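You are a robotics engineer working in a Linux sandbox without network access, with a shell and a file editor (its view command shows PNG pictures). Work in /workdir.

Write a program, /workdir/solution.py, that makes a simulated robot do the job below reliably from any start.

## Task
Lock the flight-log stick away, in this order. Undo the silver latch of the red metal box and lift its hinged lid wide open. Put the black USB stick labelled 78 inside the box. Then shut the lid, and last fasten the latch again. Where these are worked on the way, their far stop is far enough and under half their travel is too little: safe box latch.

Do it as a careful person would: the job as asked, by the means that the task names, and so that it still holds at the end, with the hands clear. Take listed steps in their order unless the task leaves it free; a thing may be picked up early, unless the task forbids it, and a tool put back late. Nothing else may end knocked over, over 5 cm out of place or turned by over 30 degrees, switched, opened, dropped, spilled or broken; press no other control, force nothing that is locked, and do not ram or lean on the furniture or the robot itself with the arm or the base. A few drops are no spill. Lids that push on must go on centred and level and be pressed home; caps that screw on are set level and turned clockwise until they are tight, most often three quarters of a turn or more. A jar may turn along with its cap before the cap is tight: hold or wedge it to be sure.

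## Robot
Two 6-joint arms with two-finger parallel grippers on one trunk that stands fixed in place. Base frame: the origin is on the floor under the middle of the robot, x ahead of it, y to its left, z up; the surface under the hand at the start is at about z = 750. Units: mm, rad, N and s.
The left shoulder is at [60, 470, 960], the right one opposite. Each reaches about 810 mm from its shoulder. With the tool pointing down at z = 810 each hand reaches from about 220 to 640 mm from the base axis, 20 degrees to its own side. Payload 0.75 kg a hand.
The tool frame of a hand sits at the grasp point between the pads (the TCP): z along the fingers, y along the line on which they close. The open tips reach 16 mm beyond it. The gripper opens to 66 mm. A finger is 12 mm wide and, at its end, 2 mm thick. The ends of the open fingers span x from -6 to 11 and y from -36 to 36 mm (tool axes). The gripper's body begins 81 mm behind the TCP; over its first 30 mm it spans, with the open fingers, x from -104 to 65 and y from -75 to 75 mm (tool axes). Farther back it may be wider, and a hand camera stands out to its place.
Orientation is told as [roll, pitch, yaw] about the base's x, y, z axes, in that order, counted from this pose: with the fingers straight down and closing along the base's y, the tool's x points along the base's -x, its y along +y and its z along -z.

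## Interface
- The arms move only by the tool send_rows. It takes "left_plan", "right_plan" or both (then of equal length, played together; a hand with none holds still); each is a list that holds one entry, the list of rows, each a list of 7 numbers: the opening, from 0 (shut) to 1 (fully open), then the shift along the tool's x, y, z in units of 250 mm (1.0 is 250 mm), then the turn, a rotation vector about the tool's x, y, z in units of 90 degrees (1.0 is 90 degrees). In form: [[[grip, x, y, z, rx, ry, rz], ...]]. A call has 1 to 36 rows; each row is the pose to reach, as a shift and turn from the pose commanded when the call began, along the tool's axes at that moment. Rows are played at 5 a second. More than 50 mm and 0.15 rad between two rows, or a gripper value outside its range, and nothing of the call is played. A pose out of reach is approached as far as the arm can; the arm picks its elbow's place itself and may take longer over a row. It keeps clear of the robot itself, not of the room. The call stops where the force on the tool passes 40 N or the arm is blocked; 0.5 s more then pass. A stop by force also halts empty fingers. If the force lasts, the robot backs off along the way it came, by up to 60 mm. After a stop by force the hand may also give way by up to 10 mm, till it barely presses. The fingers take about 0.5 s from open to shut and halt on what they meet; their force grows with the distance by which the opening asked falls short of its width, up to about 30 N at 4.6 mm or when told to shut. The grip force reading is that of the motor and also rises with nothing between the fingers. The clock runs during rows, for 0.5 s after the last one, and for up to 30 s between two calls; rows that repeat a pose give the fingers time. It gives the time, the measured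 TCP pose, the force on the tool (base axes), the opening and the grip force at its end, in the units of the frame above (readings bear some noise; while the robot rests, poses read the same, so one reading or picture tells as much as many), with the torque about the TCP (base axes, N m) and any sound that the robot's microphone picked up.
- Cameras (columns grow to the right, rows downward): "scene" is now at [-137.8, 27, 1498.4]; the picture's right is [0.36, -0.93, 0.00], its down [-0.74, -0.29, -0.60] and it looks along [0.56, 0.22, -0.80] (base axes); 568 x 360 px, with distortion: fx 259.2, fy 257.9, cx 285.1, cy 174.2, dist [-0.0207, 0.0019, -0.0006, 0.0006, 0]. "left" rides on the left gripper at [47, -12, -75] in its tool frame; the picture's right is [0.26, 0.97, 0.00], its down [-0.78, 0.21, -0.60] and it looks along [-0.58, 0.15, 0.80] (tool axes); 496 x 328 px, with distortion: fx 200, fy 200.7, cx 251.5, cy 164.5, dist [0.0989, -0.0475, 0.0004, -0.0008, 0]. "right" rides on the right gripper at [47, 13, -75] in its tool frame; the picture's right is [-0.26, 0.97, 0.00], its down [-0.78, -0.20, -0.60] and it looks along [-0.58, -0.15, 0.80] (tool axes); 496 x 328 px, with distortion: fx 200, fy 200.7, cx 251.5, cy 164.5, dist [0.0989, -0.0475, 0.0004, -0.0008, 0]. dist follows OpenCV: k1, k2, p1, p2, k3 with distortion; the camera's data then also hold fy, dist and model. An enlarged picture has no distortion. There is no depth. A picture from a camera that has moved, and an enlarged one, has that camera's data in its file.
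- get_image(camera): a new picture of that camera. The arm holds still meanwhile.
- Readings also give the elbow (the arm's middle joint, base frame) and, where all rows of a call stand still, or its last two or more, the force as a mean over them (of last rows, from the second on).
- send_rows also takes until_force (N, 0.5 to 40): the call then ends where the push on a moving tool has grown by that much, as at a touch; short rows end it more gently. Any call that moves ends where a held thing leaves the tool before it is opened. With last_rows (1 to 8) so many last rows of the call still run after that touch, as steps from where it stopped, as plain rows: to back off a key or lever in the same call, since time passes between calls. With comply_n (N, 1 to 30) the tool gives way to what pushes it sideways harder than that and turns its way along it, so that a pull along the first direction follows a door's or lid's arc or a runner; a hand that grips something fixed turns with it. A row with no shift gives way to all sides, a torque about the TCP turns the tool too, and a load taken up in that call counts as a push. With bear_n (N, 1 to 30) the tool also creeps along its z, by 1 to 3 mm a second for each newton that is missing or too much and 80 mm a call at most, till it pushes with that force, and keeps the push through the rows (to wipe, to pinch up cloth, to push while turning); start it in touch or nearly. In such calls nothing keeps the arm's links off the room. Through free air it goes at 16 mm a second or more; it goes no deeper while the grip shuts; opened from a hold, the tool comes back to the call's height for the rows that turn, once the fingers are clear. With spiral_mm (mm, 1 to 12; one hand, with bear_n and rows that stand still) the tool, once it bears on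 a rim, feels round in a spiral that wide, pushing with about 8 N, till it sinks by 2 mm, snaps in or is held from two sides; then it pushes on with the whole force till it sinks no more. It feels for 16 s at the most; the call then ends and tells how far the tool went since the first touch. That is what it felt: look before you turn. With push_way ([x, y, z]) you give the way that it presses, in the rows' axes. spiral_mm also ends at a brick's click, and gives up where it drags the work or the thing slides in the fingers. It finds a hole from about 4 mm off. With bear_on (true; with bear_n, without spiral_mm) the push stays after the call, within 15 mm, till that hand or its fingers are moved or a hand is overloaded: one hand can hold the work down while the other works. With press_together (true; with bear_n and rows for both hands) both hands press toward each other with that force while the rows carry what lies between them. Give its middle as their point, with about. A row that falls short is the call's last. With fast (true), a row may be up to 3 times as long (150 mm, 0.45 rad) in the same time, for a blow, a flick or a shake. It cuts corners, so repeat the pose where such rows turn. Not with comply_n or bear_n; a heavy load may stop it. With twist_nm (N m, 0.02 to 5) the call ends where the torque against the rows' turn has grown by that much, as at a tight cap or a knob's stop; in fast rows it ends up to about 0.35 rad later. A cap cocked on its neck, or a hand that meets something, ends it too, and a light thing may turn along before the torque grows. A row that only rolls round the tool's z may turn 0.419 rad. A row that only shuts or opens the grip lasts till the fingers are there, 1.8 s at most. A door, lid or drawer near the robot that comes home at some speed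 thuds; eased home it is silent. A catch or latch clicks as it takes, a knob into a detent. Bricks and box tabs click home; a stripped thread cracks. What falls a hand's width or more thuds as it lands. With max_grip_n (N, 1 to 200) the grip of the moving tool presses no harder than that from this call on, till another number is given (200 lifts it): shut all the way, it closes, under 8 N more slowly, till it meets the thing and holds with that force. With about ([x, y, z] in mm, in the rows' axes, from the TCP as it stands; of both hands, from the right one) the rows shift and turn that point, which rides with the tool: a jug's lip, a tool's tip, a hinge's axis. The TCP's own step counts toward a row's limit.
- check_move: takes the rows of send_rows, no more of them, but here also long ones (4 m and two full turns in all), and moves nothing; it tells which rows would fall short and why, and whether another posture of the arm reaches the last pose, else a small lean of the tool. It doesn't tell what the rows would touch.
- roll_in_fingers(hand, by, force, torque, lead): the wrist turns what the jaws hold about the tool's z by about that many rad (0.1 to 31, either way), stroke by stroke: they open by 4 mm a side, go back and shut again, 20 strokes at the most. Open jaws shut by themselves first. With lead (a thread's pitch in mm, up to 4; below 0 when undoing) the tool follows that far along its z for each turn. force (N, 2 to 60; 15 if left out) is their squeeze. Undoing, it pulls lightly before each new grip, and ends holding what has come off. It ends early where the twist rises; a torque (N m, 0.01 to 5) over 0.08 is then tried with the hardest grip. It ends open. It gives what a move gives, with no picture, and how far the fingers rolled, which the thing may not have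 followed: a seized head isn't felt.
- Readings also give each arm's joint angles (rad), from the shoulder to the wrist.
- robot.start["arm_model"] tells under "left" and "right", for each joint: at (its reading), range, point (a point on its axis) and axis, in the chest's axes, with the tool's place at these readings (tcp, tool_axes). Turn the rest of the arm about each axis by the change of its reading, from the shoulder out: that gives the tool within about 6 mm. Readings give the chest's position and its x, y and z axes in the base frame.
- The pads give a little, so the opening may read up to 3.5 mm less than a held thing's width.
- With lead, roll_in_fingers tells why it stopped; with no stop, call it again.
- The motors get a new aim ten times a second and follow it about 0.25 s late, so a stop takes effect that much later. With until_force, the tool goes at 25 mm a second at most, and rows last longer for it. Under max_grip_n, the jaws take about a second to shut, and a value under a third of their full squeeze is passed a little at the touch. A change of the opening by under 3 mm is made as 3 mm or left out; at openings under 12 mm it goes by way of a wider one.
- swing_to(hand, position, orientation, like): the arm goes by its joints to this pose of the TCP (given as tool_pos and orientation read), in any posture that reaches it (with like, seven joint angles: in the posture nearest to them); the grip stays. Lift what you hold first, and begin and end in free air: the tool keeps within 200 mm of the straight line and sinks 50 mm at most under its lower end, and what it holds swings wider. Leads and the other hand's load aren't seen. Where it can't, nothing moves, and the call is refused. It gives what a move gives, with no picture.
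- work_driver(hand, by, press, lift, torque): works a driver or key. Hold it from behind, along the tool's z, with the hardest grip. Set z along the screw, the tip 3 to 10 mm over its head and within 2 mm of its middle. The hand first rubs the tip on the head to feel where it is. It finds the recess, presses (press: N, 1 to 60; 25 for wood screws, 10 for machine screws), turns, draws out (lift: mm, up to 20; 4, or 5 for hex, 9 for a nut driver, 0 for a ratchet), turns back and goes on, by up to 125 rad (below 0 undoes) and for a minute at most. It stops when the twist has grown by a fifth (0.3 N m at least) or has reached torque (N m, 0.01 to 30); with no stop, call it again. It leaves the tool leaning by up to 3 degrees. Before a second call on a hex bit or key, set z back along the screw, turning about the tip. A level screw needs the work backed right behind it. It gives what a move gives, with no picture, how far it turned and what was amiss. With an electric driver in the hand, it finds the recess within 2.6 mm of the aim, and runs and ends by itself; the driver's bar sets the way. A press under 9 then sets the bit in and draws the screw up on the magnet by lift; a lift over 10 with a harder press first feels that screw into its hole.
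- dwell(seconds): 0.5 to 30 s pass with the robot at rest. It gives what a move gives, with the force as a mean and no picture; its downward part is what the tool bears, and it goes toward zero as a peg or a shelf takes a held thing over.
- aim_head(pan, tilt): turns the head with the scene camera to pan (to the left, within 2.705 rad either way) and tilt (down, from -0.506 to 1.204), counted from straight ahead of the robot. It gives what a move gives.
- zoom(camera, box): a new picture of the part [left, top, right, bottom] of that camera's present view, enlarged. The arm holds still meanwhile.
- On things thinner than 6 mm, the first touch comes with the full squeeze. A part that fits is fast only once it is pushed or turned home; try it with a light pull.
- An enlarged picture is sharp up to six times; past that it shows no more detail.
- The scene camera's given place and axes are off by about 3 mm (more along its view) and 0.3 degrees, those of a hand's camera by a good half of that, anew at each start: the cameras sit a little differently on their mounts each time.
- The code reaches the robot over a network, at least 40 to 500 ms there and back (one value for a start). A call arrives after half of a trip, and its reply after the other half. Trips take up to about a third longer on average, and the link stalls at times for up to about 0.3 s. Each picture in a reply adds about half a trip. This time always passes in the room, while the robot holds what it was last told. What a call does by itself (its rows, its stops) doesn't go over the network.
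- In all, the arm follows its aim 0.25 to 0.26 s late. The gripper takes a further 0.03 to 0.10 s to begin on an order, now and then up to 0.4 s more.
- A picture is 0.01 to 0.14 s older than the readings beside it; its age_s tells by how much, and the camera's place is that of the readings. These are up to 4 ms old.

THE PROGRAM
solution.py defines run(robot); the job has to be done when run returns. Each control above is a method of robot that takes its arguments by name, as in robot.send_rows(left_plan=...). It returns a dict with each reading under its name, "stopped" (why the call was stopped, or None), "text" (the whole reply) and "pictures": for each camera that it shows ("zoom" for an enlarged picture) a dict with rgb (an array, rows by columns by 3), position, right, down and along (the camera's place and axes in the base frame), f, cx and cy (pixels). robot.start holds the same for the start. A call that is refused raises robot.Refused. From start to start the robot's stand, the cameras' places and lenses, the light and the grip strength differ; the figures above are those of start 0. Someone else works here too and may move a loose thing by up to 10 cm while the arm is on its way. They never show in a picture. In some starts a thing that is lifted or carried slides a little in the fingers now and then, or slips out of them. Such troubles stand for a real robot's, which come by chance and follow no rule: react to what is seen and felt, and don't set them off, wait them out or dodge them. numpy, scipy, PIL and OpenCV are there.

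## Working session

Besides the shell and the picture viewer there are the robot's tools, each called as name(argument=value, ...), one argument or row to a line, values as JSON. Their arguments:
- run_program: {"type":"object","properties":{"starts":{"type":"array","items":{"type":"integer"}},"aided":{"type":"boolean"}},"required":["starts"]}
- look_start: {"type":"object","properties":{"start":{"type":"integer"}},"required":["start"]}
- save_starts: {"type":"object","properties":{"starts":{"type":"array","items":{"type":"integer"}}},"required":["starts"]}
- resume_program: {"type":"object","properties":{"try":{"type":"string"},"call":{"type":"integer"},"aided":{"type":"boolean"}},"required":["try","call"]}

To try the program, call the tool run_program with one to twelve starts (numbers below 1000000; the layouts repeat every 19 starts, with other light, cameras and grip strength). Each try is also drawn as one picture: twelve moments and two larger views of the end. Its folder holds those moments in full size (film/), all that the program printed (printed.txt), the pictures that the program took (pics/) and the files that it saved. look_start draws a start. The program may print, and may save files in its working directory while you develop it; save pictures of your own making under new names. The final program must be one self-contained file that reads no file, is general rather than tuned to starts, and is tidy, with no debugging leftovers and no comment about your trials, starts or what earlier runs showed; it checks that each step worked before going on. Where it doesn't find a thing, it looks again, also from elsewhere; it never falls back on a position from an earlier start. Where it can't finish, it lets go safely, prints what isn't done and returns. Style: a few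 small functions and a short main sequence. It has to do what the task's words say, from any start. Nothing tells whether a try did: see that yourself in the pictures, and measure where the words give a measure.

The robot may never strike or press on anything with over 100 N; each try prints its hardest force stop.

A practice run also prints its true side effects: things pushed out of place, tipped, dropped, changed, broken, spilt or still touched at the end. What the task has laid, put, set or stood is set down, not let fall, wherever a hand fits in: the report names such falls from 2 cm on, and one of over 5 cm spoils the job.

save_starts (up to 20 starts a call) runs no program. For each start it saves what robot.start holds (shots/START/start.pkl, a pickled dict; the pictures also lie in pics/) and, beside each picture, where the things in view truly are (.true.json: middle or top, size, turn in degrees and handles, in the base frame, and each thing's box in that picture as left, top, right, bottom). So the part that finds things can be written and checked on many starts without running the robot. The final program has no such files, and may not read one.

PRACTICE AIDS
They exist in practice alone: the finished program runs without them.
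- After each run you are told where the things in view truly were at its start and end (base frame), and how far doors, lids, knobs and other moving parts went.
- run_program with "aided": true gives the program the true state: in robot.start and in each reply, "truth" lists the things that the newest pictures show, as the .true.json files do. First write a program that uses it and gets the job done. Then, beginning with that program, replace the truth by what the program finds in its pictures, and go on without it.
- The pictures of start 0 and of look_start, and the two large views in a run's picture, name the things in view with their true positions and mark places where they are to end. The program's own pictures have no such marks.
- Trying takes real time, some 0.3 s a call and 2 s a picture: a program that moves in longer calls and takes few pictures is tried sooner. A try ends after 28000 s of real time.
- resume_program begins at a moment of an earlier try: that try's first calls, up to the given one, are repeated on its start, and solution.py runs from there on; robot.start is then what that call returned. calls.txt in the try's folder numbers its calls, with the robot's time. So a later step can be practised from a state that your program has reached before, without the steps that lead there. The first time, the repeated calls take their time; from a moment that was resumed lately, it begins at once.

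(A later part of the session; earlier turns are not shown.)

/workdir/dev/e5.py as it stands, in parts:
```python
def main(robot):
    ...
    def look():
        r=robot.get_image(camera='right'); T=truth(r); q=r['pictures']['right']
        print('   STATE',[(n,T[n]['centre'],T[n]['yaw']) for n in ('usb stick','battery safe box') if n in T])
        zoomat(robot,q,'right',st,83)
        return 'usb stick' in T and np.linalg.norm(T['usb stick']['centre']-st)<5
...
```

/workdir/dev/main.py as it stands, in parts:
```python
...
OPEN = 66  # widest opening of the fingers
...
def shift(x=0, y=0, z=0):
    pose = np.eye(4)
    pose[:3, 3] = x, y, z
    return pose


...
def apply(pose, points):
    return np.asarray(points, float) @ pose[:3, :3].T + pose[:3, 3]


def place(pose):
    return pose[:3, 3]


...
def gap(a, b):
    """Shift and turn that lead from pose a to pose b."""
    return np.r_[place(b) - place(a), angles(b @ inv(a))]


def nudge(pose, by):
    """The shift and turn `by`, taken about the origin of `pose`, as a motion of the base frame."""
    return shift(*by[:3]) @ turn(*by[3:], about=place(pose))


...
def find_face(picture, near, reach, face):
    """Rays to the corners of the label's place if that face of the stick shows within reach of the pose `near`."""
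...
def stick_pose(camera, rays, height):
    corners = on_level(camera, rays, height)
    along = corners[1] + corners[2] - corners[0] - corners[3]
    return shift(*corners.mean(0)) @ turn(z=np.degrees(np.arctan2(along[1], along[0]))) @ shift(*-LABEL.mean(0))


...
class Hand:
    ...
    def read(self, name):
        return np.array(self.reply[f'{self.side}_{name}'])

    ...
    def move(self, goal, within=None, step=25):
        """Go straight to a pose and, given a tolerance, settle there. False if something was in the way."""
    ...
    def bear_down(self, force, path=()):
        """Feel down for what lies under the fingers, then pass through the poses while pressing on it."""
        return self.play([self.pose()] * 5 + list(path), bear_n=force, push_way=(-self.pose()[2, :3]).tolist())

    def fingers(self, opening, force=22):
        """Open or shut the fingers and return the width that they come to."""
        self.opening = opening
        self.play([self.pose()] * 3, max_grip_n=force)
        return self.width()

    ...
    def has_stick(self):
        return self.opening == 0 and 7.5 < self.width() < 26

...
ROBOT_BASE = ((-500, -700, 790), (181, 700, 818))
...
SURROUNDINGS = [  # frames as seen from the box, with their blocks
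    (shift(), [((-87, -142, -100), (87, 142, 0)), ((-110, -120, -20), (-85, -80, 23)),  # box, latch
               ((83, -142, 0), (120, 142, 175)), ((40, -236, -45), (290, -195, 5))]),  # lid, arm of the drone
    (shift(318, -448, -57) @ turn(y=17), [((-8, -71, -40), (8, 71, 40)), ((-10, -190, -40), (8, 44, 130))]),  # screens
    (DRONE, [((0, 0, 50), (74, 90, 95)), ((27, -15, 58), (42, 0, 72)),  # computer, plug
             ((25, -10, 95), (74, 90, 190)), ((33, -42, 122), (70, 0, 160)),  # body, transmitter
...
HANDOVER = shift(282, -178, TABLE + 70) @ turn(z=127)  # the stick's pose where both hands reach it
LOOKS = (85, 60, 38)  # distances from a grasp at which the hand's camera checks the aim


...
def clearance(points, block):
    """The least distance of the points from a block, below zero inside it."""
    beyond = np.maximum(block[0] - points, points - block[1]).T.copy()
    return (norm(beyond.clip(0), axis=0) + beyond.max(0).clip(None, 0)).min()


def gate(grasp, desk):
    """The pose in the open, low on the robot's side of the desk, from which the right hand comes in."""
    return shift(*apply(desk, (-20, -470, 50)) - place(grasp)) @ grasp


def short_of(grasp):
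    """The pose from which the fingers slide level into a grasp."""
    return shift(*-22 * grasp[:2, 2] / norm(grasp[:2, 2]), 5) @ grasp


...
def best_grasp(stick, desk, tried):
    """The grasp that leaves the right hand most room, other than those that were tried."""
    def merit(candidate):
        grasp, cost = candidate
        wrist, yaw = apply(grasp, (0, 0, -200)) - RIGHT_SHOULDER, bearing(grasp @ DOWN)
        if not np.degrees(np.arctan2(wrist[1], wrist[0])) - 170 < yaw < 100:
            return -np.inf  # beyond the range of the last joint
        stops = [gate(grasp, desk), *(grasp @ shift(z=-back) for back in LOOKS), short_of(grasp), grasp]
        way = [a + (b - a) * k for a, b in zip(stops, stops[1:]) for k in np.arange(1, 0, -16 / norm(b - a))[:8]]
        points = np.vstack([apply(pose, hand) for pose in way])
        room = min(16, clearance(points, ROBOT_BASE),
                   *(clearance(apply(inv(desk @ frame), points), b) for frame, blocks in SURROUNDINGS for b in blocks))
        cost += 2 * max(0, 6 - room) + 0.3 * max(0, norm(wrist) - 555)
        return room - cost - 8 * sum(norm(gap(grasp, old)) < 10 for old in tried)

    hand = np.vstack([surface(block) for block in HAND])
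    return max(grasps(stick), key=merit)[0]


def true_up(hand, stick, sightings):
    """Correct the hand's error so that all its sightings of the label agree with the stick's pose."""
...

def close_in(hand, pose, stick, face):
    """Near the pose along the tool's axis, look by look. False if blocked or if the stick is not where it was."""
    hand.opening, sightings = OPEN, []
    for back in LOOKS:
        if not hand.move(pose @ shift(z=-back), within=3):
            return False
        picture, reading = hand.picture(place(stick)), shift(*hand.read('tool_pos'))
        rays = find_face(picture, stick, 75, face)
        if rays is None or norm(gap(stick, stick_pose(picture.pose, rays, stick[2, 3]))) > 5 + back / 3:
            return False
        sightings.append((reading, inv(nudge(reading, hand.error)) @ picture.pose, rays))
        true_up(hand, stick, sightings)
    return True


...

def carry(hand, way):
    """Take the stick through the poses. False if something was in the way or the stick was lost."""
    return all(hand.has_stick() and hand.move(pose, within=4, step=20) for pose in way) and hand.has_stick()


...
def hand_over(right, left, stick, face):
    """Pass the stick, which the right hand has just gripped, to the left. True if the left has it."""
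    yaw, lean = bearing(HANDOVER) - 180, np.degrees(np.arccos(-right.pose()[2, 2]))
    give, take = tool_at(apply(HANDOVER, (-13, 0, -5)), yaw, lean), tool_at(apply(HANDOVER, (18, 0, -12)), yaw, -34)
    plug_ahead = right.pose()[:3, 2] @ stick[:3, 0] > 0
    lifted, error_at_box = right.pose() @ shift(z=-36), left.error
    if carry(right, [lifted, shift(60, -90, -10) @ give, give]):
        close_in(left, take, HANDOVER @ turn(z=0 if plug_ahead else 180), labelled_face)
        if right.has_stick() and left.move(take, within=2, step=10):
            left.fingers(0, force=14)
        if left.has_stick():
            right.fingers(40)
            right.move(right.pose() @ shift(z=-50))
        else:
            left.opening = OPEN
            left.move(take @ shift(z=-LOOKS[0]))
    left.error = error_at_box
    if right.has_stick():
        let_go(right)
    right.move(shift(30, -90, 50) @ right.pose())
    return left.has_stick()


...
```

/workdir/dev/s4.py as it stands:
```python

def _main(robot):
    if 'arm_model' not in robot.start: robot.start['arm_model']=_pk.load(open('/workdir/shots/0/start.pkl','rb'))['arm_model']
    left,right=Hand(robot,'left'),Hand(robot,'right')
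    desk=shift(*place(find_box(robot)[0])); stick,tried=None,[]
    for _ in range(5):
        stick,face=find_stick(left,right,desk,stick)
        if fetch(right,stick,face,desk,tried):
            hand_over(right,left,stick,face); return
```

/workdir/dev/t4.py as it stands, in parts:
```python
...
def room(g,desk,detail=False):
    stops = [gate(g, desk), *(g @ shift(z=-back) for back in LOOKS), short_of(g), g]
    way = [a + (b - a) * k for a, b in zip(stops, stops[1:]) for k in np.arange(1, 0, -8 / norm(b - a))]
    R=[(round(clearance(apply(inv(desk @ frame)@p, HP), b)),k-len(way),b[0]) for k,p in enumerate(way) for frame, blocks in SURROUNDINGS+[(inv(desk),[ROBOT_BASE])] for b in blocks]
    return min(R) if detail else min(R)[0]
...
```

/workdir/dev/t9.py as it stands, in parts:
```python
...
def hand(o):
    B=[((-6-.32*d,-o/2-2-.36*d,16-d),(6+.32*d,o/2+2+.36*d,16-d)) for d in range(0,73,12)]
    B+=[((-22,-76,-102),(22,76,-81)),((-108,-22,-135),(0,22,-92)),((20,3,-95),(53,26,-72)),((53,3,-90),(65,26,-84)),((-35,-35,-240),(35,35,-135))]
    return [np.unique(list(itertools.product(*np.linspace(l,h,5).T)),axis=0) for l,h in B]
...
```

View /tmp/m.png

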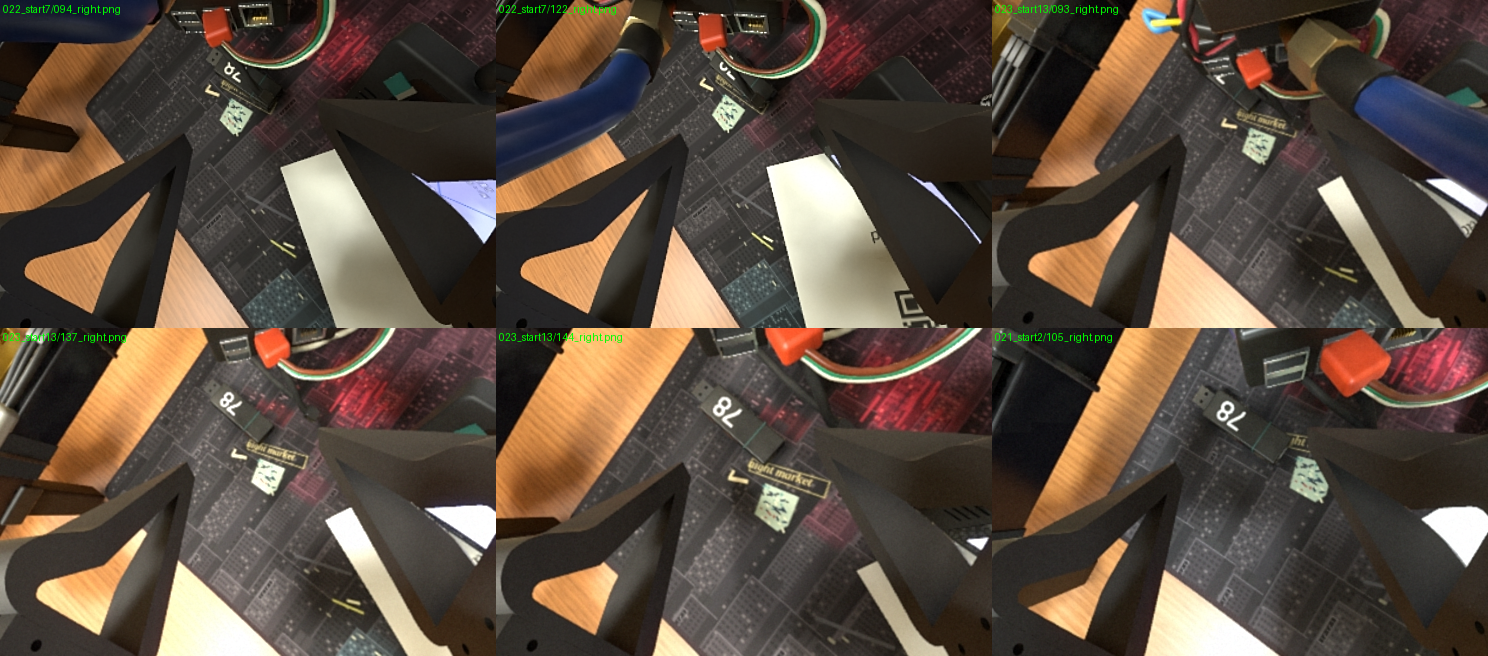

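```bash
cd /workdir
python3 - <<'E'
s=open('dev/main.py').read()
def rep(a,b):
    global s
    assert s.count(a)==1,a
    s=s.replace(a,b)
rep("LOOKS = (85, 60, 38)  # distances from a grasp at which the hand's camera checks the aim\n","")
rep('''def short_of(grasp):''','''def looks(start, grasp):
    """The poses on the way from `start` to a grasp at which the hand's camera checks the aim."""
    last = grasp @ shift(z=-38)
    way = place(start) - place(last)
    return [shift(*way / norm(way) * back) @ last for back in (70, 35, 0)]


def short_of(grasp):''')
i=s.index("        stops = [gate(grasp, desk)"); j=s.index("    hand = np.vstack([surface")
s=s[:i]+'''        stops = [grasp, short_of(grasp), looks(gate(grasp, desk), grasp)[-1], gate(grasp, desk)]
        way_back = [a + (b - a) * k for a, b in zip(stops, stops[1:]) for k in np.arange(0, 1, 12 / norm(b - a))[:12]]
        points = np.array([apply(pose, hand) for pose in way_back])
        room = np.min([clearance(apply(inv(frame), points), block) for frame, block in obstacles], axis=0)
        cost += 8 * max(np.flatnonzero(room < 0), default=0) + 2 * max(0, 6 - room.min())
        cost += 0.3 * max(0, norm(wrist) - 555) + 8 * sum(norm(gap(grasp, old)) < 10 for old in tried)
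        return min(16, room.min()) - cost

    obstacles = [(shift(), ROBOT_BASE), *((desk @ frame, block) for frame, blocks in SURROUNDINGS for block in blocks)]
'''+s[j:]
rep('''    """The least distance of the points from a block, below zero inside it."""
    beyond = np.maximum(block[0] - points, points - block[1]).T.copy()
    return (norm(beyond.clip(0), axis=0) + beyond.max(0).clip(None, 0)).min()
''','''    """The least distance from a block, below zero inside it, of each row of points."""
    beyond = np.maximum(block[0] - points, points - block[1]).T.copy()
    return (norm(beyond.clip(0), axis=0) + beyond.max(0).clip(None, 0)).min(0)
''')
i=s.index("def close_in"); j=s.index("def carry")
s=s[:i]+'''def close_in(hand, way, stick, face):
    """Follow the way look by look. Returns how often the stick was seen, or None if it has moved or the way is barred."""
    hand.opening, sightings = OPEN, []
    for pose in way:
        if not hand.move(pose, within=3):
            return None
        picture, reading = hand.picture(place(stick)), shift(*hand.read('tool_pos'))
        rays = find_face(picture, stick, 110, face)
        if rays is not None:
            if norm(gap(stick, stick_pose(picture.pose, rays, stick[2, 3]))) > (16 if sightings else 33):
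                return None
            sightings.append((reading, inv(nudge(reading, hand.error)) @ picture.pose, rays))
            true_up(hand, stick, sightings)
    return len(sightings)


def fetch(right, stick, face, desk, tried):
    """Grip the stick where it lies. True if the hand has it."""
    grasp = best_grasp(stick, desk, tried)
    start = gate(grasp, desk)
    right.opening = OPEN
    right.move(start)
    seen = close_in(right, looks(start, grasp), stick, face)
    stays_put = any(norm(gap(grasp, old)[:3]) < 30 for old in tried)
    if (seen or seen == 0 and stays_put) and right.move(short_of(grasp), within=2, step=10):
        right.move(grasp, step=6)
        if norm(gap(right.pose(), grasp)[:2]) < 13:
            right.bear_down(2)
            right.fingers(0, force=14)
        if not right.has_stick():
            right.fingers(OPEN)
        right.move(short_of(right.pose()), step=8)
        if right.has_stick():
            return True
    tried.append(grasp)
    if norm(gap(right.pose(), grasp)[:3]) < 35:
        right.move(looks(start, grasp)[-1])
    right.move(start)
    return False


'''+s[j:]
rep("close_in(left, take, HANDOVER @","close_in(left, looks(clear, take), HANDOVER @")
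rep("left.move(take @ shift(z=-LOOKS[0]))","left.move(clear)")
rep("    lifted, error_at_box = right.pose() @ shift(z=-36), left.error\n","    lifted, clear, error_at_box = right.pose() @ shift(z=-30), take @ shift(z=-110), left.error\n")
open('dev/main.py','w').write(s)
t=open('dev/t4.py').read()
t=t.replace("*(g @ shift(z=-back) for back in LOOKS)","looks(gate(g,desk),g)[-1]")
open('dev/t4.py','w').write(t)
E
OMP_NUM_THREADS=1 python3 dev/t4.py 0; cat dev/main.py dev/dbg.py dev/s4.py > solution.py
```

```text
(0, 0) ['  86/38 (-13,  0):(18, -42, (-15, -7, -5))', '  86/38 (-13,  0):(18, -42, (-15, -7, -5))', '  86/38 (-13,  0):(18, -42, (-15, -7, -5))']
(39, 63) ['  45/42 ( -2,  2):(8, -3, (27, -15, 58))', '  51/42 ( -3,  5):(7, -3, (27, -15, 58))', '  45/42 ( -2,  2):(8, -3, (27, -15, 58))']
(50, 50) ['  45/42 ( -2,  2):(-3, -3, (33, -42, 122))', '  51/42 ( -3,  5):(-4, -3, (33, -42, 122))', '  45/42 ( -2,  2):(-3, -3, (33, -42, 122))']
(59, 23) ['  65/42 ( -3,  5):(-5, -47, (-15, -7, -5))', '  65/42 ( -3,  5):(-5, -47, (-15, -7, -5))', '  65/42 ( -3,  5):(-5, -47, (-15, -7, -5))']
(-52, 70) ['  78/38 (-12,  0):(22, -39, (-43, -28, 205))', '  78/38 (-13,  0):(22, -39, (-43, -28, 205))', '  78/38 (-13,  0):(22, -39, (-43, -28, 205))']
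1.3937170823415121
```

resume_program(
  try="011_start7",
  call=66,
  aided=true,
)

```text
start 7: the program ran to its end; ended at 160 s after 69 calls; force stops 1, the hardest at 40 N; side effects: receiver was pushed out of place; receiver aerial was changed; usb stick is still touched; picture: runs/024_start7/film.png
truly, at the start (base frame, mm): safe box latch middle [227.0, 130.0, 861.0], turned to 0.0 degrees (shut 0.0, open 90.0); safe box lid middle [318.0, 220.0, 853.0], turned to -0.0 degrees (shut 0.0, open 100.0); usb stick middle [544.0, -105.0, 758.0], turned -4.0 degrees; battery safe box middle [309.0, 220.0, 802.0], turned -90.0 degrees; aisle side propeller middle [551.0, -490.0, 870.0], turned -90.0 degrees; aisle side small motor middle [557.0, -506.0, 857.0], turned to 0.0 degrees (shut 0.0, open 360.0); blue parts tray middle [495.0, 370.0, 759.0], turned -90.0 degrees; propeller nut middle [359.0, -3.0, 907.0], turned -90.0 degrees; yellow parts tray middle [495.0, 230.0, 759.0], turned -90.0 degrees
truly, at the end (base frame, mm): safe box latch middle [219.0, 124.0, 861.0], turned to 90.0 degrees (shut 0.0, open 90.0); safe box lid middle [424.0, 220.0, 938.0], turned to 100.0 degrees (shut 0.0, open 100.0); usb stick middle [273.0, -163.0, 829.0], turned 35.0 degrees; battery safe box top [317.0, 219.0, 753.0], turned -90.0 degrees; aisle side heavy motor middle [383.0, 1.0, 864.0], turned to 0.0 degrees (shut 0.0, open 360.0); aisle side propeller middle [551.0, -490.0, 870.0], turned -90.0 degrees; phone middle [631.0, -372.0, 828.0], turned -99.0 degrees; inner whip aerial middle [566.0, -143.0, 763.0], turned to -4.0 degrees (shut 0.0, open 75.0); marker sheet middle [622.0, -332.0, 753.0], its own corners [[603.0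, -151.0, 753.0], [458.0, -410.0, 753.0], [641.0, -513.0, 753.0], [786.0, -254.0, 753.0]], 100% lying open; receiver stand middle [642.0, -214.0, 807.0], turned to 57.6 degrees (shut 0.0, open 58.0); video receiver middle [637.0, -205.0, 762.0], turned -157.0 degrees; outer whip aerial middle [642.0, -126.0, 793.0], turned to -56.0 degrees (shut 0.0, open 75.0); battery safe box middle [307.0, 219.0, 802.0], turned -90.0 degrees; desk mat middle [684.0, -428.0, 751.0], turned -88.0 degrees; black jumper wire middle [714.0, -329.0, 754.0]; red jumper wire middle [724.0, -333.0, 754.0]
truly, parts that move: safe box latch turns from 0 (shut) to 90 (open) degrees: 0 at the start, 0 to 90 on the way, 90 at the end; safe box lid turns from 0 (shut) to 100 (open) degrees: -0 at the start, -0 to 100 on the way, 100 at the end; aisle side small motor turns from 0 (shut) to 360 (open) degrees: 0 at the start, 0 to 0 on the way, -0 at the end; aisle side heavy motor turns from 0 (shut) to 360 (open) degrees: -0 at the start, -0 to -0 on the way, 0 at the end; receiver search button slides from 0 (shut) to 1 (open) mm: -0 at the start, -0 to -0 on the way, -0 at the end; receiver band button slides from 0 (shut) to 1 (open) mm: -0 at the start, -0 to -0 on the way, -0 at the end; receiver power button slides from 0 (shut) to 1 (open) mm: -0 at the start, -0 to -0 on the way, -0 at the end; receiver channel button slides from 0 (shut) to 1 (open) mm: -0 at the start, -0 to -0 on the way, -0 at the end
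```

resume_program(
  try="011_start13",
  call=65,
  aided=true,
)

```text
start 13: the program ran to its end; ended at 231 s after 100 calls; force stops 5, the hardest at 48 N; side effects: none; picture: runs/025_start13/film.png
truly, at the start (base frame, mm): safe box latch middle [227.0, 130.0, 861.0], turned to 0.0 degrees (shut 0.0, open 90.0); safe box lid middle [318.0, 220.0, 853.0], turned to -0.0 degrees (shut 0.0, open 100.0); usb stick middle [544.0, -105.0, 758.0], turned -4.0 degrees; aisle side propeller middle [551.0, -490.0, 870.0], turned -90.0 degrees; aisle side small motor middle [557.0, -506.0, 857.0], turned to 0.0 degrees (shut 0.0, open 360.0); battery safe box middle [309.0, 220.0, 802.0], turned -90.0 degrees; propeller nut middle [359.0, -3.0, 907.0], turned -90.0 degrees
truly, at the end (base frame, mm): safe box latch middle [222.0, 126.0, 861.0], turned to 90.0 degrees (shut 0.0, open 90.0); safe box lid middle [427.0, 221.0, 938.0], turned to 100.0 degrees (shut 0.0, open 100.0); usb stick middle [606.0, -45.0, 758.0], turned -4.0 degrees; battery safe box top [321.0, 221.0, 753.0], turned -90.0 degrees; propeller nut middle [380.0, 20.0, 907.0], turned -92.0 degrees; aisle side heavy motor middle [380.0, 20.0, 860.0], turned to -0.0 degrees (shut 0.0, open 360.0); receiver band button middle [632.0, -290.0, 798.0], slid to -0.0 (shut 0.0, open 1.0); receiver channel button middle [627.0, -290.0, 784.0], slid to -0.0 (shut 0.0, open 1.0); receiver record button middle [623.0, -290.0, 771.0], slid to -0.0 (shut 0.0, open 1.0); video receiver middle [638.0, -228.0, 793.0], turned -89.0 degrees; marker sheet middle [617.0, -337.0, 753.0], its own corners [[577.0, -160.0, 753.0], [463.0, -434.0, 753.0], [657.0, -515.0, 753.0],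 [771.0, -240.0, 753.0]], 100% lying open; phone middle [630.0, -376.0, 828.0], turned -93.0 degrees; inner whip aerial middle [662.0, -269.0, 875.0], turned to -0.0 degrees (shut 0.0, open 75.0); outer whip aerial middle [661.0, -192.0, 877.0], turned to -0.0 degrees (shut 0.0, open 75.0); aisle side propeller middle [551.0, -490.0, 870.0], turned -90.0 degrees; aisle side small motor middle [557.0, -506.0, 857.0], turned to 0.0 degrees (shut 0.0, open 360.0)
truly, parts that move: safe box latch turns from 0 (shut) to 90 (open) degrees: 0 at the start, 0 to 90 on the way, 90 at the end; safe box lid turns from 0 (shut) to 100 (open) degrees: -0 at the start, -0 to 100 on the way, 100 at the end; aisle side small motor turns from 0 (shut) to 360 (open) degrees: 0 at the start, 0 to 0 on the way, 0 at the end; aisle side heavy motor turns from 0 (shut) to 360 (open) degrees: -0 at the start, -0 to -0 on the way, -0 at the end; receiver search button slides from 0 (shut) to 1 (open) mm: -0 at the start, -0 to -0 on the way, -0 at the end; receiver band button slides from 0 (shut) to 1 (open) mm: -0 at the start, -0 to -0 on the way, -0 at the end; receiver power button slides from 0 (shut) to 1 (open) mm: -0 at the start, -0 to -0 on the way, -0 at the end; receiver channel button slides from 0 (shut) to 1 (open) mm: -0 at the start, -0 to -0 on the way, -0 at the end
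```

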